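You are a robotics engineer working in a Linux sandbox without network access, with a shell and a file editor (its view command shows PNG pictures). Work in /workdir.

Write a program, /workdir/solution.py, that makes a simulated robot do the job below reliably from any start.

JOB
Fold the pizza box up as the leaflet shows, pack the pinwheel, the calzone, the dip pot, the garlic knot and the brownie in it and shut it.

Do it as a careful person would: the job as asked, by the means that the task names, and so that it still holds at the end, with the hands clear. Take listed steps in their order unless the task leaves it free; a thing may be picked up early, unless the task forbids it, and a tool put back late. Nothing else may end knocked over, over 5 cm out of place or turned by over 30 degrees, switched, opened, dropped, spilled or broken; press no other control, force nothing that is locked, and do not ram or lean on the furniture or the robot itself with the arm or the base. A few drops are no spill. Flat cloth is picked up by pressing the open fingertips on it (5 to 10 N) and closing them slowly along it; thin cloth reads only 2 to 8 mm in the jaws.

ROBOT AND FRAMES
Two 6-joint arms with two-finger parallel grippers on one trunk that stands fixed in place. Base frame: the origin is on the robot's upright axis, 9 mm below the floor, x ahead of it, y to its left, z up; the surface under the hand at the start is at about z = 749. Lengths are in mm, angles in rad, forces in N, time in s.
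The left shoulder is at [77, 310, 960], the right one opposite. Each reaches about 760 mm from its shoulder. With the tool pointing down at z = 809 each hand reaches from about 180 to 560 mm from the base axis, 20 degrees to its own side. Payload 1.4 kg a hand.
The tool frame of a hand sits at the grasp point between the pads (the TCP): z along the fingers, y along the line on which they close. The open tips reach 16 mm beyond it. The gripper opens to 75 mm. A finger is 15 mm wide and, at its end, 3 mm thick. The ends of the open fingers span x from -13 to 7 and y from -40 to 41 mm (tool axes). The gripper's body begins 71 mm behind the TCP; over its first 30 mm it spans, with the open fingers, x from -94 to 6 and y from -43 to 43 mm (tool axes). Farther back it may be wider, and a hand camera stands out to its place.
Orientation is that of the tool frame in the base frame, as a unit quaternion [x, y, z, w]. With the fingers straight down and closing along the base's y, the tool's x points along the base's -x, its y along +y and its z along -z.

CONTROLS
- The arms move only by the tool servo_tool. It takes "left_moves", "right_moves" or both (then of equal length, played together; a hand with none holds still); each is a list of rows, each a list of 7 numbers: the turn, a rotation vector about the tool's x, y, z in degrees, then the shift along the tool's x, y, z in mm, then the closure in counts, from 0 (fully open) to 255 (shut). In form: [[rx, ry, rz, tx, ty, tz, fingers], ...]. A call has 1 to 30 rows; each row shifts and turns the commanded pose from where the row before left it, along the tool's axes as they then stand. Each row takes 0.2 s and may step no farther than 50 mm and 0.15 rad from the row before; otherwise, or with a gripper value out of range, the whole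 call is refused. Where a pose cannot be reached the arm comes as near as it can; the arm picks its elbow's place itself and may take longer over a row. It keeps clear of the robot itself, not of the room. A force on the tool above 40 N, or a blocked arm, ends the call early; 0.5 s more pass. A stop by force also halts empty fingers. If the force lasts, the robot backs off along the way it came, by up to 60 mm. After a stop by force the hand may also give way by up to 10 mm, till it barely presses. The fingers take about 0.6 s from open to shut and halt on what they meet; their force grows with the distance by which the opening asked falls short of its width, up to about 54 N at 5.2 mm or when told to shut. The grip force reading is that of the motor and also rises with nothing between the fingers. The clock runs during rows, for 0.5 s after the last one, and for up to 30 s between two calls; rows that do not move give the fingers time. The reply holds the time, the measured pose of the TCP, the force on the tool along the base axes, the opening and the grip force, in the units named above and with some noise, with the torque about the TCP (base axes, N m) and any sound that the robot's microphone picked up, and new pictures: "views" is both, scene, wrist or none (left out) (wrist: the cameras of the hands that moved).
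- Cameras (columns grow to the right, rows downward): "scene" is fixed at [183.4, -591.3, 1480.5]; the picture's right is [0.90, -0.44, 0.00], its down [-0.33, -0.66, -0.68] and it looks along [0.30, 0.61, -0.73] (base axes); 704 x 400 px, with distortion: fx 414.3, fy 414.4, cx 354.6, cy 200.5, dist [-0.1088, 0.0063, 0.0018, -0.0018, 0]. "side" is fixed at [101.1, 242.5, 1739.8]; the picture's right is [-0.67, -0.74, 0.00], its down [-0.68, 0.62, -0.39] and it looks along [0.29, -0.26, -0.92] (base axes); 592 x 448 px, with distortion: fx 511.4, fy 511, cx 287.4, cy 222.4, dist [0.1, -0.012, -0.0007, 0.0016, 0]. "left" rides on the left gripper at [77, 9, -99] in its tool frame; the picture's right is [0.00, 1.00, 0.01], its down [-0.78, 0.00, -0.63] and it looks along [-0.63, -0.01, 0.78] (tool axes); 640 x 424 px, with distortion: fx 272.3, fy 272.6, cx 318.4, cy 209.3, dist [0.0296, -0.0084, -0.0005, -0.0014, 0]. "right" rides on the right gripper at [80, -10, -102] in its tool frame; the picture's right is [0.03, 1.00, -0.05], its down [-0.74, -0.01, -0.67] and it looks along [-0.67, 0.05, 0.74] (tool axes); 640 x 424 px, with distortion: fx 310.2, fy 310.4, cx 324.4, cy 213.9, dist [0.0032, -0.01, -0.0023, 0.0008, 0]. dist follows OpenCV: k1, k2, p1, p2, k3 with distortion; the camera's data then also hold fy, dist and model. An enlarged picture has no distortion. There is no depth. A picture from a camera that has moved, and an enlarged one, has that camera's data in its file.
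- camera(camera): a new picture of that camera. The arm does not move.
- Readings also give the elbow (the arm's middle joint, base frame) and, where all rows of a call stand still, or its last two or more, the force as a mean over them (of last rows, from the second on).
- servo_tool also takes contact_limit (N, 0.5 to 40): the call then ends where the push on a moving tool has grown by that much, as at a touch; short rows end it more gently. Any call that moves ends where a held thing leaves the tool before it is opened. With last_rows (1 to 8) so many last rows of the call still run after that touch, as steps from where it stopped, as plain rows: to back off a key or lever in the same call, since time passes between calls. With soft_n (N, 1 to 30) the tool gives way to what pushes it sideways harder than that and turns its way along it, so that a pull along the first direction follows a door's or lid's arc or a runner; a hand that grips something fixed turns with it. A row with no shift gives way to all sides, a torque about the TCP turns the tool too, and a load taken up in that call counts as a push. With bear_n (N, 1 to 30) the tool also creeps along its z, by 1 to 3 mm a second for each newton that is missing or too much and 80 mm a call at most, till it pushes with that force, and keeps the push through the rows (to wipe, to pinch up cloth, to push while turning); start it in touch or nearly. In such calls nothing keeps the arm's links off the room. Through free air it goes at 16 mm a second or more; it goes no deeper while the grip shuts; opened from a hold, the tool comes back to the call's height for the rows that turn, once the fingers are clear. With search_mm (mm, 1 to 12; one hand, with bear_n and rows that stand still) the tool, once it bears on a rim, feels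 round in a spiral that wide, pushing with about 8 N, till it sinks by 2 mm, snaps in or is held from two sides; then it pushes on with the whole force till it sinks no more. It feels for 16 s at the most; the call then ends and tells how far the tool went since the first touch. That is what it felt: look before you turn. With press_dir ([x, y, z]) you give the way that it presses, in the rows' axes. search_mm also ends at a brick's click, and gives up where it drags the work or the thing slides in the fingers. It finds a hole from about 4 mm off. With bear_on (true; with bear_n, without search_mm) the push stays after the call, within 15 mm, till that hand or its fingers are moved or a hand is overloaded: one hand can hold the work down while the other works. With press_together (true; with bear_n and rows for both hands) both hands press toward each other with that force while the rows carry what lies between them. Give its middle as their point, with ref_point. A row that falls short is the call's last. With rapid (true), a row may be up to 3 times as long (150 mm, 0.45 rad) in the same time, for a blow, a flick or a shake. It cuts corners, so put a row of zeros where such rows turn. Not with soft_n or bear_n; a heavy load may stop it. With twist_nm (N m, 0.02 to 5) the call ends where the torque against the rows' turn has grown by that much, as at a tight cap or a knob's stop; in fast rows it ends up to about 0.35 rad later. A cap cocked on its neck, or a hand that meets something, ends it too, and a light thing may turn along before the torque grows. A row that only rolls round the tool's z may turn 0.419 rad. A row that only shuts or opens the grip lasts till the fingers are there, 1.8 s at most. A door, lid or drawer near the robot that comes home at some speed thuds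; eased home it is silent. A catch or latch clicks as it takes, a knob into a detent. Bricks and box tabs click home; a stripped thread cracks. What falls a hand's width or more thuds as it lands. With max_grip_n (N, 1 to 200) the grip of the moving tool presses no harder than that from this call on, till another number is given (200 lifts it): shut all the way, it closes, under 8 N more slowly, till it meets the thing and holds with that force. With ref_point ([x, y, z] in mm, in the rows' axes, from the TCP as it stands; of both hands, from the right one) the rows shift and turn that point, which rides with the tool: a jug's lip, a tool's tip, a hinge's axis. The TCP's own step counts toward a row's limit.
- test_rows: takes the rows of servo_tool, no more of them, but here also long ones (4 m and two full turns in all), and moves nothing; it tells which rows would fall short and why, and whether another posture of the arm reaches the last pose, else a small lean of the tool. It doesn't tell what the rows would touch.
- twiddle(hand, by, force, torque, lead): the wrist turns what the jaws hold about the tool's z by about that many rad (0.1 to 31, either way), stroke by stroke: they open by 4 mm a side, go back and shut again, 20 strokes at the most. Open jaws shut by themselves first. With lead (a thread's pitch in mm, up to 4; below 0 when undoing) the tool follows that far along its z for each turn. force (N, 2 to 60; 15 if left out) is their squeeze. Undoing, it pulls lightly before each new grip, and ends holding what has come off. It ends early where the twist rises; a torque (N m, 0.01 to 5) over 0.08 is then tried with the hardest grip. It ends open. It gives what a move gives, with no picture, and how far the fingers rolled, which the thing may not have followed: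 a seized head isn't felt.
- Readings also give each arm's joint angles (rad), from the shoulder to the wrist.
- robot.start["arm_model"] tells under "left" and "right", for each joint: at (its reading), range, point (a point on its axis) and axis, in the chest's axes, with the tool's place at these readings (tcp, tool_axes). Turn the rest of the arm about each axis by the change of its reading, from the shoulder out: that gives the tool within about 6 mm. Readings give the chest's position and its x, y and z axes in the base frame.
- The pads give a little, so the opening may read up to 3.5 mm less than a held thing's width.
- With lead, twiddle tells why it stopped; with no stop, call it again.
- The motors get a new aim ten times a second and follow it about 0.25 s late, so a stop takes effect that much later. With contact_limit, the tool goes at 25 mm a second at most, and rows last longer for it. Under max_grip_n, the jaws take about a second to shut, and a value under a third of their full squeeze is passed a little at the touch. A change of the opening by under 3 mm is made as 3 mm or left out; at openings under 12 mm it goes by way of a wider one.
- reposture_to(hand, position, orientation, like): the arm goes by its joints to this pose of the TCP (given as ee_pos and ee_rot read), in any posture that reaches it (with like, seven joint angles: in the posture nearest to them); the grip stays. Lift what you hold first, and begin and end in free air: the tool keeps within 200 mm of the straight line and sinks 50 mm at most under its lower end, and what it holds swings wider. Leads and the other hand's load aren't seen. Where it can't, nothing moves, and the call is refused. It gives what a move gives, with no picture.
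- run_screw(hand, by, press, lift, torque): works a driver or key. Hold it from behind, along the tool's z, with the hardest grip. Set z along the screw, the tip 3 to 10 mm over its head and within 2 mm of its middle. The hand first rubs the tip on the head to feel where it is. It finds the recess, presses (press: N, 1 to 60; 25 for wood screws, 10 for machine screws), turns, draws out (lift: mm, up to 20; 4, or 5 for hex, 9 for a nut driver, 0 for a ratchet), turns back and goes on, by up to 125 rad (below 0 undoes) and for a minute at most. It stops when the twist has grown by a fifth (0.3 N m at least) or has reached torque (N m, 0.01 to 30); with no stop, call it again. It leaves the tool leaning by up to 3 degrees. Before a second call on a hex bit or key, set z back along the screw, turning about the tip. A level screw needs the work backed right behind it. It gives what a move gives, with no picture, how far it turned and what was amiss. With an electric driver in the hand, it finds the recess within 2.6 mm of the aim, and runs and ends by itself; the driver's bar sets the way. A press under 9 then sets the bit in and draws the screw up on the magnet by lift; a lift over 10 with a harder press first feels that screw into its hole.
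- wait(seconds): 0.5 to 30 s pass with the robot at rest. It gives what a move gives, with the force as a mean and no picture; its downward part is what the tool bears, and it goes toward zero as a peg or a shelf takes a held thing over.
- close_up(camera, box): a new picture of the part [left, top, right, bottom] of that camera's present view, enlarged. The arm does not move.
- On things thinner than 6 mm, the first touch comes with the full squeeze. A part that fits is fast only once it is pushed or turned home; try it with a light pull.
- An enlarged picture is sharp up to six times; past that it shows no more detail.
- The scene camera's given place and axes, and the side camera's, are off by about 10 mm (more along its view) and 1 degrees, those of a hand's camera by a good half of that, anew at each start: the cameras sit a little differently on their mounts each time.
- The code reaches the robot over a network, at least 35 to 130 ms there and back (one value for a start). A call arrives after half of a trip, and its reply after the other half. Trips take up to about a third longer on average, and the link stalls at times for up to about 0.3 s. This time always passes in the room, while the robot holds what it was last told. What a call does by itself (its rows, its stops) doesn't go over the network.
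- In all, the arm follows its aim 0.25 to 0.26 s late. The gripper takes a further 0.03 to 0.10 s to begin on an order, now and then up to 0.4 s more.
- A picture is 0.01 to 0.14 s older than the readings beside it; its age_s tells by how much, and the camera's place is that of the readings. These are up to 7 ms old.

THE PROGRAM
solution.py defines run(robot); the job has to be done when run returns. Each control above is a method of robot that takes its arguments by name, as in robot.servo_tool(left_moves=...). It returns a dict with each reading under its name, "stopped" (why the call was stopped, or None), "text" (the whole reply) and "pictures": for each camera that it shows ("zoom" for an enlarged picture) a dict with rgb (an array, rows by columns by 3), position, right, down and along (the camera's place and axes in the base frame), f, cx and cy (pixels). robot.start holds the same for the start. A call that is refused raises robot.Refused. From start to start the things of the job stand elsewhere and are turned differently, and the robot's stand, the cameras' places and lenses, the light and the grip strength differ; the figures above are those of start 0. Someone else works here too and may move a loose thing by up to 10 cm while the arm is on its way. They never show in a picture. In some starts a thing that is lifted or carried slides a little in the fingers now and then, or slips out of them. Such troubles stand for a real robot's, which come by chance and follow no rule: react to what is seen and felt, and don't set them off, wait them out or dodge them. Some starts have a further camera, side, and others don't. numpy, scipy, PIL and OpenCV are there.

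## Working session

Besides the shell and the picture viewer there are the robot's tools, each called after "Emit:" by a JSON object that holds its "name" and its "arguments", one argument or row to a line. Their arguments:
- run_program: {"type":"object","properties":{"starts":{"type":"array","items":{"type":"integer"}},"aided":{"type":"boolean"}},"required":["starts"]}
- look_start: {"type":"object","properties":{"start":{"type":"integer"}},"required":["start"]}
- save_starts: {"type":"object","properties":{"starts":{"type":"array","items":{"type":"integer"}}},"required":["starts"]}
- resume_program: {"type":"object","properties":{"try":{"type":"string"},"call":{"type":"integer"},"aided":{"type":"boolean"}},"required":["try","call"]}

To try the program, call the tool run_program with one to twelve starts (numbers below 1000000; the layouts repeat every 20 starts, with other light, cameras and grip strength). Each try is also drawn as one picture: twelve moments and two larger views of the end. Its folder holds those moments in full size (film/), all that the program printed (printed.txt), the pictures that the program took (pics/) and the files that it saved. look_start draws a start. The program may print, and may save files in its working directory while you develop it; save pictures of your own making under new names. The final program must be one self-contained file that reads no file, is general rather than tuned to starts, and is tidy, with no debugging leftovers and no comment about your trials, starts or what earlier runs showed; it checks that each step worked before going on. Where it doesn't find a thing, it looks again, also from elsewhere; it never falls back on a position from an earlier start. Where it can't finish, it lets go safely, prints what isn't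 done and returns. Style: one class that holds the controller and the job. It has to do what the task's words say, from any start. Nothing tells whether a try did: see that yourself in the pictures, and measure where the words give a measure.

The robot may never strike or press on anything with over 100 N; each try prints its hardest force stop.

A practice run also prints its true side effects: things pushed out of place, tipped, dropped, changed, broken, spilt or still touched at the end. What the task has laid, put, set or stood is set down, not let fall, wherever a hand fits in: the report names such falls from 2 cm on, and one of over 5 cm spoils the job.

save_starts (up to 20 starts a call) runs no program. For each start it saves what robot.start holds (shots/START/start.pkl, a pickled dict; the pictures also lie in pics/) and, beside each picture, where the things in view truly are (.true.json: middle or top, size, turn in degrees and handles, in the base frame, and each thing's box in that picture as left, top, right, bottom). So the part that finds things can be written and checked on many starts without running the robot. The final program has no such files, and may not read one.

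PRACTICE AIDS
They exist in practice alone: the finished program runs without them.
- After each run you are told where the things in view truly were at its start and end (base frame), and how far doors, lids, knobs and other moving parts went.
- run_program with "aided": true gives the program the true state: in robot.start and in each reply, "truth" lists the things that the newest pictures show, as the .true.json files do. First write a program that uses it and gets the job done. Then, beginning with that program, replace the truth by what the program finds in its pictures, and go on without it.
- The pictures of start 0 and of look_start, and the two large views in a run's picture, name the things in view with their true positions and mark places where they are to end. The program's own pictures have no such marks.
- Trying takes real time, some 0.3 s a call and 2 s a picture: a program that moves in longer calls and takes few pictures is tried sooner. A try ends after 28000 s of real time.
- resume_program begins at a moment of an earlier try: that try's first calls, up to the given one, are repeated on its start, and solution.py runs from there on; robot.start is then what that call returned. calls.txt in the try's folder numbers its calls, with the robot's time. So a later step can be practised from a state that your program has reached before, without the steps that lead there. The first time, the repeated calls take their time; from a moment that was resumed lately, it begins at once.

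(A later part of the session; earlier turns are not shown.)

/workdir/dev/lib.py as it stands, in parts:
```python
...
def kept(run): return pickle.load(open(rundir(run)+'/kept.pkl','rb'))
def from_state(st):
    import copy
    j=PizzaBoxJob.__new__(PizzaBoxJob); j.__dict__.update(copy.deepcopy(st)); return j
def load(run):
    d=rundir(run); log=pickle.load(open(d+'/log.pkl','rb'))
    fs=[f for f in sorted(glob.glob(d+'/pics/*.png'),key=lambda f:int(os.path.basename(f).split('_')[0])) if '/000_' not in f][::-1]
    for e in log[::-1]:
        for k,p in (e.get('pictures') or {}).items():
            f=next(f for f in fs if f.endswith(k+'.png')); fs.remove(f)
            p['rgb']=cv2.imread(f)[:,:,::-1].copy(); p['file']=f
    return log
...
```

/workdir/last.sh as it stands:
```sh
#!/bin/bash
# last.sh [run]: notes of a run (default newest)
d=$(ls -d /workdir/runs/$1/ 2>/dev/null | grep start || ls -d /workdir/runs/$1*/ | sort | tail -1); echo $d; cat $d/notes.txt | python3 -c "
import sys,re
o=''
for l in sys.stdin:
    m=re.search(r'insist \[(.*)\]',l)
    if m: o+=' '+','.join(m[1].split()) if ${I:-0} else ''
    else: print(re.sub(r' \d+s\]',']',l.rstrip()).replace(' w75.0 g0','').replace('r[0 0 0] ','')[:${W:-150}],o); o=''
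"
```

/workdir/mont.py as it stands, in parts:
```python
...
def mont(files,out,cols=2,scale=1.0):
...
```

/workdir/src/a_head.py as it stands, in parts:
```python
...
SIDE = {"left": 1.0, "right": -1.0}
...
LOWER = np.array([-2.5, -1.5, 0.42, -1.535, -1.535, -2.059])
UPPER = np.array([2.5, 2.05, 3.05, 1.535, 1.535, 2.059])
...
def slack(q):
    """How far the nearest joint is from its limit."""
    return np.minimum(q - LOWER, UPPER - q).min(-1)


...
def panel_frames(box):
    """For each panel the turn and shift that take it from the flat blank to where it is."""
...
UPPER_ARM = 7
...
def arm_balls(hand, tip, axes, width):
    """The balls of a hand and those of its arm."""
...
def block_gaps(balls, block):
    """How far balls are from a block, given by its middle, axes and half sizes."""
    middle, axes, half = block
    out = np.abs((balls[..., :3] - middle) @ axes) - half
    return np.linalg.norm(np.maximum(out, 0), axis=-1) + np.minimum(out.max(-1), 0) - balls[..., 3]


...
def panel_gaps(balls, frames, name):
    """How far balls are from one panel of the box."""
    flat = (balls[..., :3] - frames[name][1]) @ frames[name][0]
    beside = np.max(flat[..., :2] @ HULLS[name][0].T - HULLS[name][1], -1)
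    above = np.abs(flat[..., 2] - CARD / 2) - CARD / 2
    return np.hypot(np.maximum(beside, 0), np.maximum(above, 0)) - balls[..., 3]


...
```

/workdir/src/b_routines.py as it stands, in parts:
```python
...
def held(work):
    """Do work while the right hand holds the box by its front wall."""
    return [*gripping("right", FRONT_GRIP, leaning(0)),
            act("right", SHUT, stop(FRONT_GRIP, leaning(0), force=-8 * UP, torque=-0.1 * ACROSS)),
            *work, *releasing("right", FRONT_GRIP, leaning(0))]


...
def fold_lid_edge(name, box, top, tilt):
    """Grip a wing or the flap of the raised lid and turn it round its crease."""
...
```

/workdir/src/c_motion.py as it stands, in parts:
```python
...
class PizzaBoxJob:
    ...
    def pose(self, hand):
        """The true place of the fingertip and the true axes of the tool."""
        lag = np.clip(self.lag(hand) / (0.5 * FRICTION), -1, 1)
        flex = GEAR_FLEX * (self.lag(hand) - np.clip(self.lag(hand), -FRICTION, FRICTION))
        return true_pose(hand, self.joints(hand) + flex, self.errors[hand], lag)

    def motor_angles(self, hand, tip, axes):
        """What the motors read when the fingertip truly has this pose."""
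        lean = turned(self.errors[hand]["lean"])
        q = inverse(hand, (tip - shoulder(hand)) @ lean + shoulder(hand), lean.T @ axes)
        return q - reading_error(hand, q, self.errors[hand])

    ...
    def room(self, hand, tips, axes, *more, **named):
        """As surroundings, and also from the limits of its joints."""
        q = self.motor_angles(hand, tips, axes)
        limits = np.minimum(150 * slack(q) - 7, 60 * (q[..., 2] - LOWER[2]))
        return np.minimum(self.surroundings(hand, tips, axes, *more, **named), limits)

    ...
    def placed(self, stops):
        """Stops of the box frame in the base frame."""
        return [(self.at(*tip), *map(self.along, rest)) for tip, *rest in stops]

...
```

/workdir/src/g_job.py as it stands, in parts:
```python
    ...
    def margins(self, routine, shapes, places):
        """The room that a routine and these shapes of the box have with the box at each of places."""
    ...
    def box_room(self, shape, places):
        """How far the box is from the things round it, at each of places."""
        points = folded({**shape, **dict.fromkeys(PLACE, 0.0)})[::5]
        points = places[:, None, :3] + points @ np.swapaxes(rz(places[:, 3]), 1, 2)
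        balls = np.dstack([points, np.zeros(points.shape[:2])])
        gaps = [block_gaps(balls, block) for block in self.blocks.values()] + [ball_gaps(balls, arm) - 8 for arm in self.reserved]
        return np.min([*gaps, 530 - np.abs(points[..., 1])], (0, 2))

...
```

```bash
cd /workdir && for s in 1 11; do W=125 ./last.sh 068_start$s | sed -n '/MARK to shut/,$p' | grep -v "fits" | head -32; echo; done; W=125 ./last.sh 068_start15 | sed -n '/MARK raised/,$p' | grep -v fits | head -30
```

```text
[1550] MARK to shut 
[1550] margins [-33.6] 
[1550] move [ 378.7 -118.8  740.4   22.9] by [-22.2   5.3   0.  -12.9] 24.9 [61.2] 
[1555]   confirm 953 2217 953 
[1557] R [-1 -99 22] e[-1 -1 0] w55.9 g0 | 
[1559] R w8.7 g58 | 
[1569] R [0 -101 22] e[0 -3 0] r[-1 0 -1] w8.7 g58 | X=357 Y=-113 YAW=9 
[1571] R [2 -98 97] e[2 0 0] w39.6 g0 | 
[1579] seen [-0.3  0.3  0. ] WRONG lid=43(37)  WRONG flap=46(53) | 
[1579] margins [24.8] 
[1584]   confirm 974 2363 974 
[1586] R [-3 -119 26] e[-3 0 -4] r[0 1 0] w34.7 g0 | 
[1590] L [8 19 197] e[8 4 47] r[-5 1 0] w0.0 g44 | lid=68 nw=87 fw=88 X=365 Y=-125 YAW=7 TILT=7 
[1592] L [6 -63 229] e[6 -45 125] r[-20 -4 -5] w0.0 g44 | lid=66 nw=85 X=367 Y=-136 TILT=27 
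[1594] R [1 -114 143] e[1 -25 -10] r[-3 -1 0] w34.0 g0 | lid=64 flap=63 X=383 Y=-207 YAW=9 TILT=0 
[1596] R [0 -102 105] e[0 -8 -5] r[-2 0 0] w34.7 g0 | flap=58 
[1598] L [1 108 37] e[1 2 -1] w0.0 g45 | bw=34 lid=54 
[1632] R [5 -79 57] e[5 1 4] w34.7 g0 | 
[1634] R [0 -106 124] e[0 1 -2] r[-1 0 0] w34.7 g0 | 
[1636] L [0 200 111] e[0 0 1] r[0 0 1] w0.0 g44 | lid=52 
[1644] seen [-26.8  94.3   0.1] WRONG lid=43(52)  WRONG flap=46(58) | 
[1644]   unclear [base] 
[1652] seen [-0.3  0.9 -0.2] WRONG bw=25(31)  WRONG lid=60(52)  WRONG flap=49(58) | bw=31 
[1652] margins [-21.0] 
[1652] move [ 384.5 -208.4  740.4    9.4] by [ -6.2  21.3   0.  -10.4] 21.1 [77.4] 
[1657]   confirm 1186 3111 1186 
[1659] R [-2 -98 24] e[-2 0 2] r[0 1 0] w55.6 g0 | 
[1661] R w8.7 g58 | 
[1671] R [0 -99 22] e[0 -1 0] w8.7 g58 | iw=97 X=378 Y=-186 YAW=-2 
[1673] R [3 -99 95] e[3 -1 -2] w39.6 g0 | 
[1681] seen [-0.5  0.6 -0.3] WRONG lid=59(50)  WRONG flap=49(58) | bw=30 
[1681] margins [21.8] 

[1338] MARK to shut 
[1338] margins [-33.1] 
[1338] move [ 430.8 -232.7  739.6    0.4] by [-90.5  15.9   0.   -5.9] 21.7 [57.6] 
[1343]   confirm 1535 3634 1535 
[1345] R [-2 -101 23] e[-2 -3 1] w55.8 g0 | 
[1347] R w8.6 g54 | Y=-237 
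[1357] R [-1 -99 24] e[-1 -1 2] w8.6 g54 | X=339 Y=-219 YAW=-6 
[1359] R [4 -98 95] e[4 0 -2] r[0 -1 0] w39.6 g0 | iw=97 
[1367] seen [-1.3  0.3 -0. ] | 
[1367] margins [22.3] 
[1374]   confirm 1667 3813 1667 
[1376] R [-3 -121 29] e[-3 -1 0] w34.6 g0 | 
[1380] L [0 99 184] e[0 0 2] r[-1 -1 -1] w0.0 g37 | lid=18 
[1382] L [7 -22 173] e[7 -4 69] r[-8 0 -1] w0.0 g36 | lid=41 fw=80 X=345 Y=-228 YAW=-8 TILT=11 
[1384] R [-2 -115 143] e[-2 -26 -10] r[-4 0 0] w33.8 g0 | bw=91 flap=58 X=348 Y=-267 YAW=-6 TILT=0 
[1386] R [-1 -102 109] e[-1 -8 0] r[-1 0 -1] w34.6 g0 | flap=88 
[1388] !! ['the left forearm leant on something, up to 6 N'] 
[1388] L [21 97 56] e[21 -9 18] r[-3 -4 0] w0.0 g37 | bw=47 lid=50 
[1422] R [-1 -80 53] e[-1 1 0] r[0 0 -1] w34.6 g0 | 
[1424] R [0 -107 125] e[0 0 -2] r[-1 0 0] w34.6 g0 | 
[1426] !! ['the left forearm leant on something, up to 4 N'] 
[1426] L [0 201 106] e[0 1 -4] r[1 0 1] w0.0 g37 | lid=25 flap=57 
[1434] seen [ 0.4  0.9 -0.1] WRONG flap=49(57) | fs=89 
[1434] margins [-33.1] 
[1434] move [ 350.8 -265.6  739.6   -6.2] by [-20.   35.8   0.   -0.8] 20.3 [53.9] 
[1439]   confirm 1636 4547 1636 
[1441] R [-2 -100 23] e[-2 -2 1] w55.4 g0 | 
[1443] R w8.6 g54 | Y=-270 
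[1453] R [-1 -99 24] e[-1 -1 2] w8.6 g54 | iw=98 X=330 Y=-232 
[1455] R [3 -99 95] e[3 -1 -2] r[0 -1 0] w39.6 g0 | iw=97 
[1467] seen [ 0.3  1.5 -0.1] WRONG flap=49(57) | bw=42 
[1467] margins [20.7] 

[838] MARK raised 
[838] first near wing -2.00 157 
[838] margins [-85.7, -19.1, -23.4] 
[838] move [ 342.7 -146.8  739.7    1.3] by [ 26.4 -30.6   0.    4.7] 1.10 [64.4] 
[843]   confirm 1828 4589 1828 
[845] R [0 -97 23] e[0 1 1] w55.7 g0 | 
[847] R w8.7 g60 | 
[857] R [-1 -98 25] e[-1 0 3] r[0 1 0] w8.7 g60 | X=368 Y=-177 YAW=6 
[859] R [4 -97 95] e[4 1 -2] r[0 -1 0] w39.5 g0 | 
[867] seen [0.6 1.2 0.3] | bw=34 
[867] margins [-5.00, -12.9, -26.7] 
[867] move [ 368.1 -175.9  739.7    6.6] by [ 4.5 -7.5  0.  -1.4] -2.50 [63.2] 
[872]   confirm 2137 4631 2137 
[874] R [0 -97 23] e[0 1 1] w55.7 g0 | 
[876] R w8.7 g60 | Y=-175 
[886] R [-1 -97 24] e[-1 1 2] r[0 1 0] w8.7 g60 | X=370 Y=-183 
[888] R [5 -97 95] e[5 1 -2] r[0 -1 0] w39.5 g0 | 
[896] seen [1.1 0.8 0.3] | 
[896] margins [-8.07, -18.1, -31.8] 
[896] move [ 370.4 -182.4  739.7    5.8] by [ 1.7 -1.6  0.  -0.5] -7.24 [67.3] 
[896] margins [-8.07, -18.1, -31.8] 
[896] move [ 370.4 -182.4  739.7    5.8] by [19.2 -4.2  0.   0.5] -6.85 [65.9] 
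[896] margins [-8.07, -18.1, -31.8] 
[896] move [ 370.4 -182.4  739.7    5.8] by [-1.5 -8.1  0.  -1.4] -7.27 [67.3] 
[896] TROUBLE there is no room to work on the box 
[914] seen [1.1 1.  0.3] | 
[914] AGAIN near wing -1.50 157 
[914] margins [-8.64, -19.0, -32.8] 
[914] move [ 370.4 -182.2  739.7    5.8] by [ 0.2 -2.3  0.  -0.7] -7.88 [67.1] 
[914] margins [-8.64, -19.0, -32.8] 
```

```bash
cd /workdir && for s in 0 2 3 4 6 10 12 13 1 11 8 15; do echo "== $s: $(sed '/MARK to shut/q' runs/068_start$s/notes.txt | grep -E 'TROUBLE|AGAIN' | sed -E 's/ [0-9]+s\]/]/; s/stopped in row//; s/the commanded.*//' | cut -c1-75 | head -8 | tr '\n' ';')"; done
```

```text
== 0: 
== 2: 
== 3: [277] AGAIN near side 5.00 10.0;[383] AGAIN near side 83.5 152.4;[1129] AGAIN far wing 19.0 157;
== 4: 
== 6: [275] AGAIN near side 8.00 10.0;[1270] TROUBLE left hand out of reach;
== 10: [142] AGAIN near side 19.0 6.00;[306] AGAIN far side 18.5 6.60;[907] TROUBLE left hand out of reach;
== 12: [312] AGAIN near side 19.0 6.00;
== 13: [134] TROUBLE the arm would meet the other arm;[152] AGAIN near side 0.50 10.0;[179] TROUBLE  6 (left hand): the force on the tool passed its limit at 40 ;[197] AGAIN near side 8.50 20.0;
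== 1: [1209] TROUBLE the arm would meet the other arm;
== 11: 
== 8: [1007] TROUBLE the pinwheel has slipped from the fingers;[1077] TROUBLE the pinwheel has slipped from the fingers;[1143] TROUBLE the pinwheel has slipped from the fingers;[1207] TROUBLE the pinwheel has slipped from the fingers;[1285] TROUBLE the pinwheel has slipped from the fingers;[1347] TROUBLE the pinwheel has slipped from the fingers;[1526] TROUBLE there is no room to work on the box;[1622] TROUBLE the calzone has been moved;
== 15: [273] TROUBLE  9 (right hand): the force on the tool passed its limit at 40;[293] AGAIN near side 19.5 5.40;[896] TROUBLE there is no room to work on the box;[914] AGAIN near wing -1.50 157;[914] TROUBLE there is no room to work on the box;[932] AGAIN near wing 0.00 157;[932] TROUBLE there is no room to work on the box;[950] AGAIN near wing -1.50 157;
```

```bash
cd /workdir && cat > dev/at.py <<'E'
"""at.py RUNPREFIX MARK: true angles last seen before a mark"""
import pickle,glob,sys
N=['left side','right side','left back ear','right back ear','back wall','lid','left lid wing','right lid wing','lid flap']
print('      ',' '.join('%5s'%''.join(w[0] for w in n.split()) for n in N))
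for d in sorted(glob.glob('/workdir/runs/'+sys.argv[1]+'*')):
    K=pickle.load(open(d+'/kept.pkl','rb'))
    if 'mark '+sys.argv[2] not in K: continue
    n=K['mark '+sys.argv[2]]['n']; T={}
    for e in pickle.load(open(d+'/log.pkl','rb')):
        if e['n']<=n:
            for t in e.get('truth') or []: T[t['name']]=t.get('now')
    print('%6s'%d.split('start')[-1],' '.join('%5.1f'%T['pizza box '+k] for k in N))
E
python3 dev/at.py 068 "to shut"; python3 dev/at.py 062 "to shut";  python3 dev/at.py 068 "raised"; W=125 ./last.sh 068_start8 | sed -n '/MARK to shut/,$p' | grep -v "fits" | sed -n 9,18p; sed -n '/^PANELS/,/^}/p' src/a_head.py; sed -n '/^CARD/,/^PANELS/p' src/a_head.py
```

```text
          ls    rs   lbe   rbe    bw     l   llw   rlw    lf
     0  90.1  90.1  87.9  87.5  17.7   8.3  89.3  88.4  55.3
     1  88.8  89.0  87.5  87.7  31.5  51.7  78.5  87.5  57.9
    10  89.7  89.1  87.2  87.5  18.7   7.7  89.3  89.0  55.6
    11  89.8  88.8  87.0  88.8  40.0  31.1  89.7  73.7  57.1
    12  89.3  90.2  88.5  88.9  19.6   7.7  89.0  87.6  55.4
    13  89.9  89.6  87.0  85.3  22.0   8.9  89.1  89.7  56.3
     2  89.6  89.0  86.5  87.3  23.5   7.1  89.5  89.5  56.7
     3  89.3  90.1  86.0  88.7  17.1   7.3  89.9  89.9  55.9
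     4  90.4  89.7  88.2  85.3  22.8   8.4  89.0  89.5  56.4
     6  89.6  88.8  89.4  88.9  18.1   8.6  89.1  89.2  56.1
     8  90.1  88.8  89.2  88.1  37.2  33.6  88.6  72.9  64.3
          ls    rs   lbe   rbe    bw     l   llw   rlw    lf
    14  90.3  90.2  85.8  85.5  19.3   8.7  89.7  89.7  55.5
    18  89.4  90.0  84.0  85.6  23.3   9.0  89.1  89.1  55.9
     5  89.9  89.0  84.9  84.4  21.7   8.5  88.9  87.6  56.6
     7  89.2  89.8  80.9  84.5  20.2   9.6  89.4  89.5  55.8
     9  89.6  90.2  84.9  85.3  20.6   8.8  89.9  89.0  55.4
          ls    rs   lbe   rbe    bw     l   llw   rlw    lf
     0  90.2  90.1  88.4  88.0  35.1   8.9   0.5   0.1   1.4
     1  89.4  89.2  88.4  88.8   0.1   9.2   0.4   0.1   1.0
    10  89.8  89.2  87.5  88.1   0.1   9.1   0.4   0.1   1.2
    11  90.0  90.0  86.8  88.8  -0.1   9.2   0.1   0.2   1.2
    12  89.3  90.3  89.1  89.1  -0.1   8.7   0.2   0.1   1.4
    13  89.9  89.6  84.5  85.3  36.1   9.8   0.3   0.1   1.4
    15  90.3  88.9  88.0  90.3  33.0   8.3   0.2   0.1   1.4
     2  89.6  89.0  86.8  87.7  34.6   7.5   0.2   0.2   1.4
     3  89.3  90.1  86.6  89.3  34.7   8.9   0.1   0.1   1.0
     4  90.4  89.8  85.2  85.1   0.0   9.4   0.1   0.0   1.2
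     6  89.6  89.3  89.7  89.4  -0.0   9.5   0.1   0.1   1.4
     8  90.3  89.9  89.4  87.8  -0.0   9.4   0.6   0.2   1.2
[2131] seen [-1.7  0.1 -0.2] | 
[2131] margins [13.9] 
[2136]   confirm 1405 3556 1405 
[2138] R [-1 -120 30] e[-1 -1 0] w34.6 g0 | 
[2140] !! stopped in row 8 (left hand): the arm was blocked; the commanded pose is now the measured one 
[2140] TROUBLE stopped in row 8 (left hand): the arm was blocked; the commanded pose is now the measured one 
[2158] seen [-2.4 -0.5 -0.4] | Y=-118 
[2158] margins [12.7] 
[2163]   confirm 1386 3555 1386 
[2165] R [0 -120 32] e[0 -1 2] w34.6 g0 | 
PANELS = {
    "base": (None, (0, 0), (1, 0), symmetric([(96.5, -101.5), (96.5, 101.5)])),
    "far side": ("base", (96.5, 0), (0, -1), WALL),
    "near side": ("base", (-96.5, 0), (0, 1), mirrored(WALL)),
    "far front ear": ("far side", (122, -98.2), (-1, 0), FRONT_EAR),
    "near front ear": ("near side", (-122, -98.2), (-1, 0), mirrored(FRONT_EAR)),
    "far back ear": ("far side", (122, 98.2), (1, 0), BACK_EAR),
    "near back ear": ("near side", (-122, 98.2), (1, 0), mirrored(BACK_EAR)),
    "front wall": ("base", (0, -101.5), (-1, 0),
                   symmetric([(97.7, -152.6), (97.7, -107.0), (96.5, -101.5)])),
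    "wall top": ("front wall", (0, -152.6), (-1, 0), symmetric([(93.5, -159.5), (93.5, -152.6)])),
    "inner wall": ("wall top", (0, -159.5), (-1, 0),
                   symmetric([(36.0, -207.8), (37.5, -210.8), (69.0, -210.8), (70.5, -207.8),
                              (90.5, -207.8), (93.5, -159.5)])),
    "back wall": ("base", (0, 101.5), (1, 0), symmetric([(96.4, 101.5), (96.4, 152.6)])),
    "lid": ("back wall", (0, 152.6), (1, 0), symmetric([(92.2, 152.6), (92.2, 345.5)])),
    "far wing": ("lid", (92.2, 250), (0, -1), WING),
    "near wing": ("lid", (-92.2, 250), (0, 1), mirrored(WING)),
    "flap": ("lid", (0, 345.5), (1, 0), symmetric([(86.8, 345.5), (75.2, 387.8)])),
}
CARD = 3.0


def mirrored(outline):
    return [(-x, y) for x, y in outline[::-1]]


def symmetric(half):
    return half + mirrored(half)


WALL = [(96.5, -98.2), (147.3, -98.2), (147.3, 98.2), (96.5, 98.2)]
FRONT_EAR = [(99.5, -98.2), (99.5, -157.6), (135.2, -157.6), (145.3, -137.6), (145.3, -98.2)]
BACK_EAR = [(145.3, 98.2), (145.3, 136.4), (135.2, 156.4), (99.5, 156.4), (99.5, 98.2)]
WING = [(92.2, 159.0), (100.6, 160.8), (109.3, 166.1), (117.6, 175.4), (126.1, 188.9),
        (134.7, 205.8), (134.7, 321.5), (92.2, 338.3)]
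SLOT = [(34.8, -97.0), (34.8, -92.4), (71.4, -92.4), (71.4, -97.0)]
PANELS = {
```

```bash
cd /workdir && for s in 1 11; do W=150 ./last.sh 068_start$s | sed -n '/MARK flap/,/MARK to shut/p' | grep -v "fits\|  food\|confirm\|eased" | grep -B14 -A3 -m1 -E "lid=[2-6][0-9]|[nf]w=[67][0-9]"; echo; done
```

```text
[1182] R [7 -105 30] e[7 -7 8] r[-1 -1 0] w8.7 g58 | X=438 Y=-435 YAW=11 TILT=3 
[1184] R [2 -98 95] e[2 0 -2] w39.6 g0 | X=436 TILT=0 
[1192] seen [1.8 1.8 0.1] | lid=7 
[1192] margins [-34.4] 
[1192] move [ 439.9 -435.6  740.4   11.9] by [-53.8 381.7   0.   -7.9] 25.6 [29.2] 
[1199] R [-2 -99 19] e[-2 -1 -3] w55.6 g0 | 
[1201] R w8.5 g58 | 
[1204] SHORT right hand would fall short: row 5, 6, 7, 8 (row 5: the arm would meet the other arm; short by 8.0 mm and 0.0  [18 41 96 42  0 15] 
[1205] SHORT right hand would fall short: row 5, 6, 7, 8 (row 5: the arm would meet the other arm; short by 4.0 mm and 0.0  [17 41 96 42  0 14] 
[1206] SHORT right hand would fall short: row 6, 7, 8 (row 6: the arm would meet the other arm; short by 11.0 mm and 0.0 ra [18 41 96 42  0 15] 
[1207] SHORT right hand would fall short: row 6, 7, 8 (row 6: the arm would meet the other arm; short by 7.0 mm and 0.0 rad [18 41 96 42  0 15] 
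[1208] SHORT right hand would fall short: row 6, 7, 8 (row 6: the arm would meet the other arm; short by 4.0 mm and 0.0 rad [17 41 97 42  0 14] 
[1209] SHORT right hand would fall short: row 7, 8 (row 7: the arm would meet the other arm; short by 10.0 mm and 0.0 rad;  [18 41 97 42  0 16] 
[1209] TROUBLE the arm would meet the other arm 
[1229] seen [-18.9 140.3 -18.1] WRONG lid=8(36) | bw=16 lid=36 flap=53 X=403 Y=-192 YAW=22 
[1229]   unclear [base] 
[1237] seen [-5.2 14.5  0.2] WRONG nbe=8(89)  WRONG bw=30(16)  WRONG lid=23(36)  WRONG flap=61(53) | 
[1237]   unclear [far back ear, near back ear] 
```

```bash
cd /workdir && W=150 ./last.sh 068_start8 | sed -n '/MARK flap/,/MARK to shut/p' | grep -v "fits\|  food\|confirm\|margins\| R \[\| R w" | head -52
```

```text
[951] MARK flap 
[959] seen [ 0.2  0.5 -0. ] | 
[971] MARK fetch pinwheel 
[971]   plan pinwheel right 288.0 -50 -76.7 12.4 2.60 [ 56. -56.   3.] 
[995] at grip pinwheel | bw=18 lid=6 fw=87 flap=56 X=408 Y=-282 YAW=-2 TILT=18 
[997]   gripped 22.8 47.9 1.50 [ 0.8  0.4 15.9] 
[1001] !! stopped in row 1 (right hand): the held thing left the tool; the commanded pose is now the measured one 
[1005]   eased 3.50 4.40 [  8.  -10.5  16.9] 
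[1007] TROUBLE the pinwheel has slipped from the fingers 
[1025] seen [-86.7  25.  -20.7] WRONG fw=91(80) | fw=80 X=491 Y=-318 YAW=16 TILT=0 
[1025]   unclear [base] 
[1033] seen [1.3 0.9 0.4] | 
[1043] MARK fetch pinwheel 
[1043]   plan pinwheel right 288.0 -28 -69.8 14.8 7.58 [52. 56.  3.] 
[1067] at grip pinwheel | bw=17 lid=3 X=487 Y=-310 TILT=20 
[1069]   gripped 47.6 46.4 2.10 [-3.8  6.2 13.1] 
[1075]   eased 2.80 6.10 [-4.  11.9 26.1] 
[1077] TROUBLE the pinwheel has slipped from the fingers 
[1101] seen [1.4 0.9 0.1] | lid=6 fw=76 X=510 Y=-313 TILT=0 
[1111] MARK fetch pinwheel 
[1111]   plan pinwheel right 280.0 -28 -72.4 14.7 7.04 [52. 56.  3.] 
[1133] at grip pinwheel | bw=11 lid=1 X=508 Y=-306 TILT=14 
[1135]   gripped 56.7 47.9 2.80 [-1.6  6.4 13.3] 
[1141]   eased 21.0 2.20 [-12.4  10.1  13.1] 
[1143] TROUBLE the pinwheel has slipped from the fingers 
[1165] seen [1.5 0.9 0.3] | nbe=88 lid=4 fw=82 X=483 Y=-302 YAW=8 TILT=0 
[1175] MARK fetch pinwheel 
[1175]   plan pinwheel right 260.0 -36 -62.9 15.3 5.15 [56. 60.  3.] 
[1197] at grip pinwheel | bw=10 lid=5 Y=-287 YAW=6 TILT=11 
[1199]   gripped 24.8 46.4 6.60 [-6.7 18.2 17.3] 
[1205]   eased 2.80 5.70 [-12.2  21.1  27.8] 
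[1207] TROUBLE the pinwheel has slipped from the fingers 
[1227] seen [ 76.3 -20.   18.6] | fw=76 X=408 Y=-281 YAW=-10 TILT=0 
[1227]   unclear [base] 
[1230] SHORT right hand would fall short: row 3 (row 3: joint 4, 6 at its end (1 is at the shoulder); short by 10.0 mm and  [-23  39  20  87 -26 117] 
[1231] SHORT right hand would fall short: row 3 (row 3: joint 4, 6 at its end (1 is at the shoulder); short by 8.0 mm and 0 [-22  42  13  91 -26 118] 
[1232] SHORT right hand would fall short: row 3 (row 3: joint 4, 6 at its end (1 is at the shoulder); short by 15.0 mm and  [-22  43  13  90 -25 118] 
[1233] SHORT right hand would fall short: row 3 (row 3: joint 4, 6 at its end (1 is at the shoulder); short by 20.0 mm and  [-22  43  13  90 -25 118] 
[1234] SHORT right hand would fall short: row 3 (row 3: joint 4, 6 at its end (1 is at the shoulder); short by 23.0 mm and  [-22  43  13  90 -25 118] 
[1235] SHORT right hand would fall short: row 3 (row 3: joint 4, 6 at its end (1 is at the shoulder); short by 27.0 mm and  [-21  43  13  90 -25 118] 
[1243] seen [ 1.2 -0.3  0.2] | 
[1253] MARK fetch pinwheel 
[1253]   plan pinwheel right 264.0 -36 -66.3 15.0 6.16 [ 56. -52.   3.] 
[1275] at grip pinwheel | bw=8 X=411 Y=-265 TILT=8 
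[1277]   gripped 32.2 47.9 2.80 [-4.8 19.7 16.3] 
[1283]   eased 2.80 6.30 [-6.2 21.1 22.6] 
[1285] TROUBLE the pinwheel has slipped from the fingers 
[1307] seen [-2.2  0.5 -0.4] | X=432 Y=-291 YAW=-5 TILT=0 
[1317] MARK fetch pinwheel 
[1317]   plan pinwheel left 120.0 -28 -75.1 -224.5 -36.9 [-56.  60.   3.] 
[1317]   plan pinwheel right 260.0 -36 -76.7 15.0 6.39 [56. 56.  3.] 
[1337] at grip pinwheel | bw=5 lid=0 fw=74 X=434 Y=-284 TILT=8 
```

```bash
cd /workdir && W=150 ./last.sh 068_start8 | sed -n '/MARK flap/,/MARK to shut/p' | grep "margins\|move" | head -4;  W=150 ./last.sh 068_start11 | sed -n '/MARK flap/,/MARK to shut/p' | grep -E "MARK|margins|move|bw=|fw=|lid=|!!|plan" | head -40; for s in 0 1 2 3 4 6 10 12 13; do echo "== $s $(sed -n '/MARK flap/,/MARK to shut/p' runs/068_start$s/notes.txt | grep -E "MARK fetch| move |  plan" | awk '/MARK/{printf " | %s",$5; f=1} / move /{sub(/.*by/,""); printf " mv%s",$0} /plan/{if(f) printf " %s %s %s",$(NF-9),$(NF-8),$(NF-7); f=0}' | sed -E 's/ +/ /g')"; done
```

```text
[971] margins [73.0] 
[1043] margins [49.0] 
[1111] margins [32.1] 
[1175] margins [50.9] 
[980] MARK flap 
[998] MARK fetch pinwheel 
[998] margins [43.4] 
[998]   plan pinwheel right 240.0 -28 8.40 14.5 6.50 [52. 56.  3.] 
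[1022] at grip pinwheel | bw=20 lid=7 X=424 Y=-244 
[1068] MARK fetch calzone 
[1068] margins [27.8] 
[1068]   plan calzone right 184.0 -36 -29.2 13.3 7.90 [-44.  52.   3.] 
[1140] MARK fetch dip pot 
[1140] margins [28.1] 
[1140]   plan dip pot right 232.0 -44 -10.6 13.8 5.48 [ 48. -52.   3.] 
[1166] at grip dip pot | bw=16 X=426 Y=-241 
[1214] MARK fetch garlic knot 
[1214] margins [25.7] 
[1214]   plan garlic knot right 160.0 -18 10.4 14.4 5.98 [-48. -56.   3.] 
[1274] MARK fetch brownie 
[1274] margins [25.3] 
[1274]   plan brownie right 208.0 -28 7.73 2.21 11.1 [-28.  -4.   3.] 
[1274]   plan brownie right 208.0 -36 6.13 2.21 11.1 [-28.  -4.   3.] 
[1274]   plan brownie right 208.0 -18 0.16 2.21 11.1 [-28.  -4.   3.] 
[1328] seen [0.6 0.9 0.2] | fw=83 flap=45 
[1338] MARK to shut 
== 0  | pinwheel mv [-22.2 32.1 0. -4.2] 20.6 [66.] pinwheel left 128.0 | calzone calzone left 88.0 | dip pot left 80.0 | garlic right 144.0 -18 | brownie brownie right 252.0
== 1  | pinwheel pinwheel right 196.0 | calzone left 100.0 -36 | dip mv [ 16.3 -145.2 0. 10.8] -18.3 [34.9] mv [-53.8 381.7 0. -7.9] 25.6 [29.2] | calzone calzone right 112.0 | dip mv [-27.9 76.1 0. 0.4] 21.3 [62.] pot left 184.0 | garlic right 104.0 -5 | brownie brownie right 200.0
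== 2  | pinwheel mv [-30.1 46. 0. 3.7] 20.2 [49.4] pinwheel left 116.0 | calzone calzone left 72.0 | dip pot left 64.0 | garlic right 224.0 -28 | brownie brownie right 216.0
== 3  | pinwheel pinwheel right 264.0 | calzone calzone left 176.0 | dip mv [ -5.8 220.9 0. 15.1] 21.4 [60.8] left 152.0 -28 | garlic knot right 112.0 | brownie brownie right 212.0
== 4  | pinwheel mv [-11.1 23.4 0. -0.6] 21.1 [63.6] pinwheel left 104.0 | calzone calzone right 260.0 | dip pot right 164.0 | garlic right 80.0 -5 | brownie brownie right 152.0
== 6  | pinwheel pinwheel right 192.0 | calzone mv [-83.4 143.8 0. 10.2] 21.6 [45.1] calzone left 172.0 | dip pot left 108.0 | garlic left 104.0 -28 | brownie brownie left 104.0
== 10  | pinwheel mv [-88.6 100.3 0. -6.1] 20.6 [-36.3] left 128.0 -44 | calzone calzone left 200.0 | dip pot right 248.0 | garlic knot right 212.0 | brownie left 112.0 -28
== 12  | pinwheel mv [23.5 57.9 0. 5.6] 14.6 [47.2] pinwheel right 204.0 | calzone mv [ -7.2 167.8 0. -27.8] 18.7 [34.9] calzone left 156.0 | dip mv [ 9.9 54.9 0. 25.2] 20.1 [36.] right 88.0 -5 | garlic knot right 80.0 | brownie left 124.0 -18
== 13  | pinwheel right 208.0 -44 | calzone mv [-67.2 84. 0. 2.1] 21.1 [25.2] calzone left 164.0 | dip pot left 108.0 | garlic knot left 144.0 | brownie brownie left 76.0
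```

```bash
cd /workdir && cat dev/ears.py | head -20; python3 - <<'E'
exec(open('/workdir/dev/lib.py').read())
L=pickle.load(open('/workdir/runs/068_start11/log.pkl','rb'))
j=from_state([e['state'] for e in L if e['state'] and e['n']<1300][-1])
for i,e in enumerate(L):
    if 1296<e['n']<1340:
        j.reading=e; j.command=L[i+1]['cmd']
        T={t['name'][10:]:t.get('now',t['centre']) for t in e.get('truth') or [] if t['name'] in('pizza box','pizza box lid','pizza box back wall','pizza box right lid wing','pizza box lid flap')}
        fr=panel_frames(j.box)
        print(e['n'],e['call'][:5],*[(np.int32(j.pose(h)[0]).tolist(), int(min(panel_gaps(arm_balls(h,*j.pose(h),60),fr,p).min() for p in ('lid','flap','far wing','near wing')))) for h in SIDE],T)
E
sed -n '/def viewpoint/,/def look_around/p' src/*.py
```

```text
import pickle,sys,glob
for r in sorted(glob.glob('/workdir/runs/'+sys.argv[1]+'*')):
    L=pickle.load(open(f'{r}/log.pkl','rb')); d={}
    for e in L:
        for t in e.get('truth') or []:
            if sys.argv[2] in t['name']: d.setdefault(t['name'][10:],[]).append((e['n'],e.get('clock'),t['now']))
    for k,v in d.items():
        i=max(range(len(v)),key=lambda i:v[i][2]); top=v[i][2]; o=[]; last=999
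        for n,c,a in v[i:]:
            if a<110 and abs(a-last)>0.9: o.append('%d:%.1f'%(n,a)); last=a
        print(r[-7:],k,'top %.0f'%top,' '.join(o[:9]))
1298 servo ([231, 520, 987], 209) ([619, -201, 751], 86) {'': [428.0, -234.0, 739.0], 'back wall': 17.1}
1300 servo ([231, 520, 987], 209) ([618, -202, 752], 87) {'': [428.0, -234.0, 739.0], 'back wall': 17.1}
1302 servo ([231, 520, 987], 209) ([617, -201, 752], 87) {'': [428.0, -234.0, 739.0], 'back wall': 17.1}
1304 servo ([231, 520, 987], 209) ([604, -208, 825], 119) {'': [428.0, -234.0, 739.0], 'back wall': 17.1}
1306 servo ([231, 520, 987], 209) ([398, -241, 824], 155) {'': [428.0, -234.0, 739.0]}
1308 servo ([231, 520, 987], 209) ([399, -243, 812], 152) {'': [428.0, -234.0, 739.0]}
1310 servo ([231, 520, 987], 209) ([401, -243, 794], 146) {'': [428.0, -234.0, 739.0], 'back wall': 17.1}
1312 servo ([231, 520, 987], 209) ([400, -243, 774], 140) {'': [428.0, -234.0, 739.0], 'back wall': 17.1}
1314 servo ([231, 520, 987], 209) ([400, -243, 761], 132) {'': [428.0, -234.0, 739.0], 'back wall': 17.1}
1316 servo ([231, 520, 987], 209) ([400, -244, 753], 127) {'': [428.0, -234.0, 739.0], 'back wall': 17.1}
1318 servo ([231, 520, 987], 209) ([401, -245, 752], 127) {'': [428.0, -234.0, 739.0], 'back wall': 17.1}
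1320 servo ([231, 520, 987], 209) ([399, -243, 824], 157) {'': [428.0, -234.0, 739.0]}
1322 servo ([322, -3, 984], 110) ([340, -278, 991], 263) {'': [428.0, -234.0, 739.0], 'lid flap': 44.6, 'lid': 6.0, 'right lid wing': 83.3}
1323 repos ([322, -3, 984], 110) ([340, -278, 991], 263) {'': [428.0, -234.0, 739.0], 'lid flap': 44.6, 'lid': 6.0, 'right lid wing': 83.3}
1324 repos ([322, -3, 984], 110) ([340, -279, 992], 265) {'': [428.0, -234.0, 739.0], 'lid flap': 44.6, 'lid': 6.0, 'right lid wing': 83.3}
    def viewpoint(self, hand, points, distance, other):
        """A free pose on the hand's own side from which its camera sees points past the fingers."""
        count, uniform, middle = 3000, self.random.uniform, points.mean(0)
        axes = facing(uniform(0, 360, count), uniform(-35, 35, count)) @ rx(uniform(-30, 30, count))
        lens, aim = self.camera_pose(hand, NONE, axes, self.errors[hand])
        rays = apply(aim, unit(uniform([-0.4, -0.4, 1], [0.4, -0.1, 1], (count, 3))))
        tips = middle - lens - rays * distance * uniform(0.85, 1.15, (count, 1))
        seen = (points - (tips + lens)[:, None]) @ aim
        u, v = np.abs(seen[..., 0] / seen[..., 2]), seen[..., 1] / seen[..., 2]
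        shown = np.mean((u < 0.95) & (v > -0.62) & (v < np.where(u < 0.18, 0.3, np.where(u > 0.6, 0.05, -0.13))), 1)
        q = inverse(hand, tips, axes)
        scores = shown - 0.6 * rays[:, 2] - 0.05 * np.abs(q - self.joints(hand)).max(1)
        wrists = tips - axes @ (TCP + TIP)
        aside = np.minimum(tips[:, 1] * SIDE[hand], wrists[:, 1] * SIDE[hand]) - middle[1] * SIDE[hand]
        order = np.argsort(-scores + 9 * (slack(q) < 0.2) + 9 * (aside < 100))[:80]
        gaps = self.clearance(hand, tips[order], axes[order], OPEN, other)
        hiding = behind_balls(self.fixed["scene"]["position"], points, arm_balls(hand, tips[order], axes[order], OPEN))
        hidden = np.array([covered(eye, points, *mid_planes(self.box)).mean() for eye in (tips + lens)[order]])
        best = order[np.argmax(scores[order] - 0.5 * hiding.mean(1) - hidden + 0.1 * np.minimum(gaps, 28))]
        return tips[best], axes[best]

    def look_around(self, points, distance):Traceback (most recent call last):
  File "<stdin>", line 9, in <module>
  File "<string>", line 801, in pose
  File "<string>", line 797, in lag
  File "<string>", line 786, in joints
KeyError: 'left_joint angles'
```

```bash
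cd /workdir && cat > dev/pv.py <<'E'
"""pv.py RUN first last [names] [cols scale]: montage of the pictures of these calls"""
import pickle,glob,os,sys
sys.path.insert(0,'/workdir'); from mont import mont
d=sorted(glob.glob('/workdir/runs/'+sys.argv[1]+'*'))[0]; log=pickle.load(open(d+'/log.pkl','rb'))
fs=[f for f in sorted(glob.glob(d+'/pics/*.png'),key=lambda f:int(os.path.basename(f).split('_')[0])) if '/000_' not in f][::-1]
out=[]
for e in log[::-1]:
    for k in (e.get('pictures') or {}):
        f=next(f for f in fs if f.endswith(k+'.png')); fs.remove(f)
        if int(sys.argv[2])<=e['n']<=int(sys.argv[3]) and (len(sys.argv)<5 or sys.argv[4]=='all' or k in sys.argv[4]): out.append(f)
print(len(out)); mont(out[::-1],'/tmp/m.png',int(sys.argv[5]) if len(sys.argv)>5 else 2,float(sys.argv[6]) if len(sys.argv)>6 else .7)
E
python3 dev/pv.py 068_start11 1325 1338 zoom 2 0.8
```

```text
4
```

View /tmp/m.png

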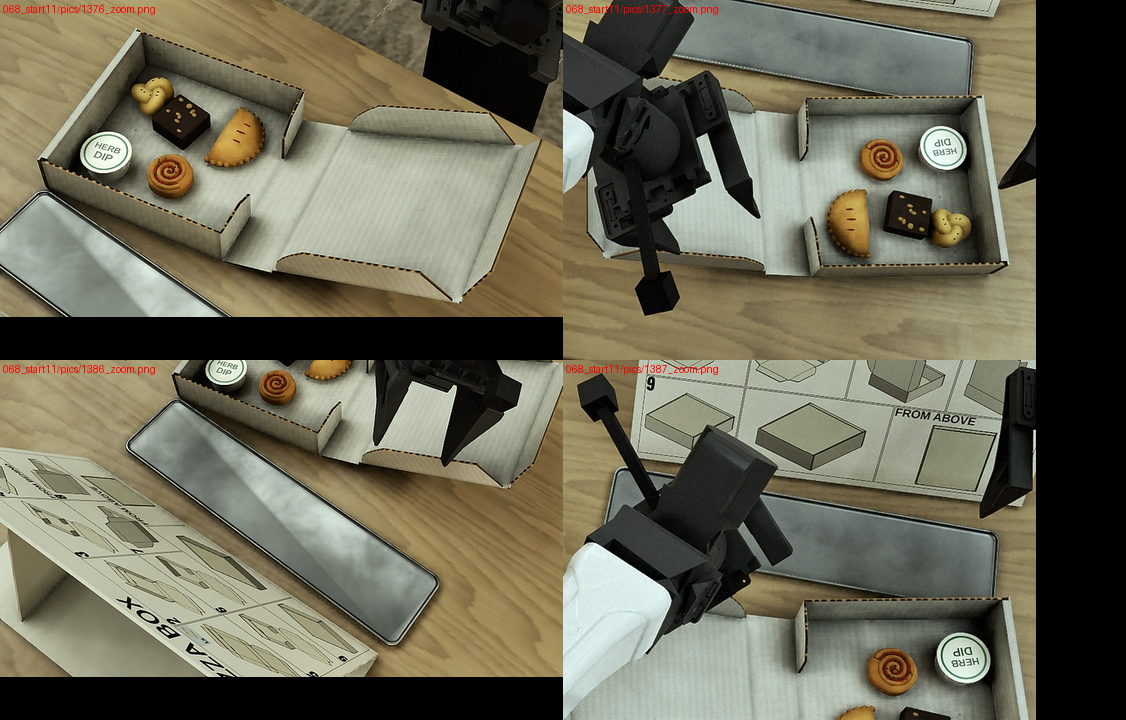

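```bash
cd /workdir && cat > /tmp/q.py <<'E'
exec(open('/workdir/dev/lib.py').read())
L=pickle.load(open('/workdir/runs/068_start15/log.pkl','rb'))
j=from_state([e['state'] for e in L if e['state'] and e['n']<=896][-1])
print({k:round(v) for k,v in j.box.items()}, j.blocks['tray'][0], j.blocks['tray'][1][:2,0],j.table_edge)
import time
x,y,w=np.mgrid[300:480:10.,-330:100:15.,-36:37:6.].reshape(3,-1)
P=np.c_[x,y,0*x+j.box['z'],w]
br=j.box_room(j.box,P); P=P[br>0]; br=br[br>0]
for tilt in (0,12,22,32):
    r=held(fold_lid_edge('near wing',j.box,157,tilt)); t=time.time()
    m=j.margins(r,[j.box],P); o=np.argsort(-m)[:4]; print(tilt,len(P),round(time.time()-t,1),[(P[i][[0,1,3]].tolist(),round(m[i]),round(br[i])) for i in o])
    if tilt==12:
      for part in r:
        if part['hand']=='left':
          for tip,axes,*load in j.placed(part['stops'])[::2]:
            q=j.motor_angles('left',tip,axes); b=arm_balls('left',tip,axes,part['opening'])[:-UPPER_ARM]
            print('  ',np.int32(tip),np.int32(np.degrees(q)),round(float(j.room('left',tip,axes,part['opening'],load))),round(150*slack(q)-7),{k:int(block_gaps(b,v).min()) for k,v in j.blocks.items() if k in('plate','trunk')})
print(np.degrees(LOWER),np.degrees(UPPER))
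E
python3 /tmp/q.py
```

```text
{'base': 0, 'far side': 89, 'near side': 89, 'far front ear': 89, 'near front ear': 89, 'far back ear': 91, 'near back ear': 88, 'front wall': 90, 'wall top': 81, 'inner wall': 98, 'back wall': 36, 'lid': 6, 'far wing': 0, 'near wing': 0, 'flap': 4, 'x': 373, 'y': -183, 'z': 740, 'yaw': 5} [555.     0.94 739.71] [ 0.97 -0.24] (array([ 0.97, -0.24,  0.  ]), np.float64(133.51417134940985))
0 2196 0.8 [([380.0, -330.0, 6.0], 8, 8), ([370.0, -330.0, 6.0], 6, 9), ([370.0, -285.0, 6.0], 5, 6), ([370.0, -270.0, 6.0], 5, 10)]
12 2196 0.8 [([400.0, -330.0, 0.0], 2, 2), ([410.0, -330.0, 0.0], 2, 2), ([390.0, -330.0, 0.0], 2, 2), ([470.0, -330.0, 6.0], 0, 0)]
   [208 117 925] [-47 -65 164  33  17 115] -1 -1 {'plate': 46, 'trunk': 113}
   [230  60 873] [-56 -29 171 -10  11 109] 2 2 {'plate': 29, 'trunk': 117}
   [233  53 881] [-58 -25 159   2   9  85] 34 34 {'plate': 53, 'trunk': 117}
   [240  47 888] [-54 -18 147  12  12  65] 65 65 {'plate': 75, 'trunk': 136}
   [250  44 893] [-48 -10 136  21  19  48] 83 94 {'plate': 92, 'trunk': 167}
   [262  45 893] [-41  -2 127  28  27  32] 94 117 {'plate': 102, 'trunk': 187}
   [273  48 891] [-33   5 121  32  34  17] 96 132 {'plate': 97, 'trunk': 201}
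   [281  54 885] [-26  11 119  33  41   2] 98 114 {'plate': 98, 'trunk': 210}
   [283  58 881] [-23  14 119  33  44  -5] 99 106 {'plate': 100, 'trunk': 215}
   [276  50 889] [-31   7 120  33  37  11] 96 125 {'plate': 97, 'trunk': 205}
   [265  45 893] [-39   0 125  29  29  28] 100 122 {'plate': 101, 'trunk': 192}
   [259  44 894] [-43  -4 129  26  24  36] 73 111 {'plate': 79, 'trunk': 183}
   [254  91 958] [-35 -15 122  47  28  44] 100 100 {'plate': 118, 'trunk': 198}
22 2196 0.8 [([370.0, -330.0, -6.0], 3, 8), ([410.0, -330.0, 0.0], 2, 2), ([420.0, -330.0, 0.0], 2, 2), ([370.0, -315.0, -6.0], 2, 2)]
32 2196 0.6 [([400.0, -330.0, 0.0], -12, 2), ([360.0, -195.0, -6.0], -13, 12), ([360.0, -210.0, -6.0], -14, 8), ([360.0, -225.0, -6.0], -14, 5)]
[-143.24  -85.94   24.06  -87.95  -87.95 -117.97] [143.24 117.46 174.75  87.95  87.95 117.97]
```

```bash
cd /workdir && W=140 ./last.sh 068_start3 | awk -F'[][]' '$2>=1098 && $2<=1129' | grep -v "fits\|confirm\| R "; W=170 ./last.sh 068_start6 | awk -F'[][]' '$2>=1245 && $2<=1270' | grep -v "fits\|confirm\|food"; W=170 ./last.sh 068_start10 | awk -F'[][]' '$2>=890 && $2<=907'| grep -v "fits\|confirm\|food"; W=150 ./last.sh 068_start13 | awk -F'[][]' '$2>=118 && $2<=134'| grep -v "fits\|confirm\|food"; python3 - <<'E'
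import pickle
for r,n in (('6',1270),('10',907)):
    for e in pickle.load(open(f'/workdir/runs/068_start{r}/log.pkl','rb')):
        if e['n']==n: print(e['text'].split('\n')[-1][:300], e['left_joint angles'])
E
```

```text
[1107] L [120 265 123] e[0 2 -2] w74.6 g0 | 
[1109] L w2.1 g51 | fw=6 
[1113] L [65 260 127] e[-2 2 -4] r[0 2 1] w2.1 g50 | fw=155 flap=-20 
[1115] L [93 248 143] e[0 0 -1] r[0 -1 -1] w2.1 g51 | lid=8 fw=91 flap=-9 
[1117] L [93 297 205] e[0 -3 -1] w45.5 g0 | fw=90 
[1129] seen [-2.1  1.6 -0.1] WRONG fw=19(90)  WRONG flap=2(-9) | 
[1129] AGAIN far wing 19.0 157 
[1129] margins [27.6, -36.1, -48.0] 
[1250]   eased 41.4 5.40 [ 0.1 -1.2  1.3] 
[1268]   at place [-0.3  0.7 -3. ] 41.4 
[1270] !! ["left hand out of reach, approached as far as the arm can: row 1 (row 1: the arm can't take that pose from th 
[1270] TROUBLE left hand out of reach 
[891] R [-3 -97 21] e[-3 1 -1] w55.4 g0 | 
[893] R w8.6 g60 | Y=-179 
[895] R [-3 -98 19] e[-3 0 -3] w8.6 g60 | 
[897] L [-119 255 136] e[1 1 1] w74.9 g0 | 
[899] L w2.2 g60 | 
[903] L [-67 248 144] e[0 2 0] r[0 -2 -2] w2.2 g60 | nw=153 flap=-15 Y=-182 
[905] L [-91 237 156] e[1 2 0] r[0 1 1] w2.2 g60 | nw=91 flap=1 
[907] !! ["left hand out of reach, approached as far as the arm can: row 1 (row 1: the arm can't take that pose from th 
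[907] TROUBLE left hand out of reach 
[125] SHORT left hand would fall short: row 9, 10, 11 (row 9: the arm would meet the other arm; short by 4.0 mm and 0.017  [-41  57  77  41   0  -2] 
[126] SHORT left hand would fall short: row 11 (row 11: the arm would meet the other arm; short by 8.0 mm and 0.017 rad; a [-41  57  77  38   1  -2] 
[129] SHORT left hand would fall short: row 5, 6, 7, 8, 9, 10, 11, 12 (row 5: the arm would meet the other arm; short by 4 [-40  58  75  48  -2  -1] 
[130] SHORT left hand would fall short: row 6, 7, 8, 9, 10, 11, 12 (row 6: the arm would meet the other arm; short by 4.0  [-40  58  76  46  -2  -1] 
[131] SHORT left hand would fall short: row 7, 8, 9, 10, 11, 12 (row 7: the arm would meet the other arm; short by 4.0 mm  [-40  57  76  45  -1  -1] 
[132] SHORT left hand would fall short: row 8, 9, 10, 11, 12 (row 8: the arm would meet the other arm; short by 5.0 mm and [-40  57  76  43   0  -1] 
[133] SHORT left hand would fall short: row 9, 10, 11, 12 (row 9: the arm would meet the other arm; short by 5.0 mm and 0. [-40  57  77  42   0  -1] 
[134] SHORT left hand would fall short: row 10, 11, 12 (row 10: the arm would meet the other arm; short by 4.0 mm and 0.01 [-40  57  77  40   0   0] 
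[134] TROUBLE the arm would meet the other arm 
chest axes: [[1.0, 0.0, 0.0], [0.0, 1.0, 0.0], [0.0, 0.0, 1.0]] [0.813, 1.227, 0.0, 0.778, 0.702, 1.499, -0.112]
chest axes: [[1.0, 0.0, 0.0001], [0.0, 1.0, 0.0], [-0.0001, 0.0, 1.0]] [0.667, 0.241, 0.0, 1.918, 0.534, 1.22, -0.478]
```

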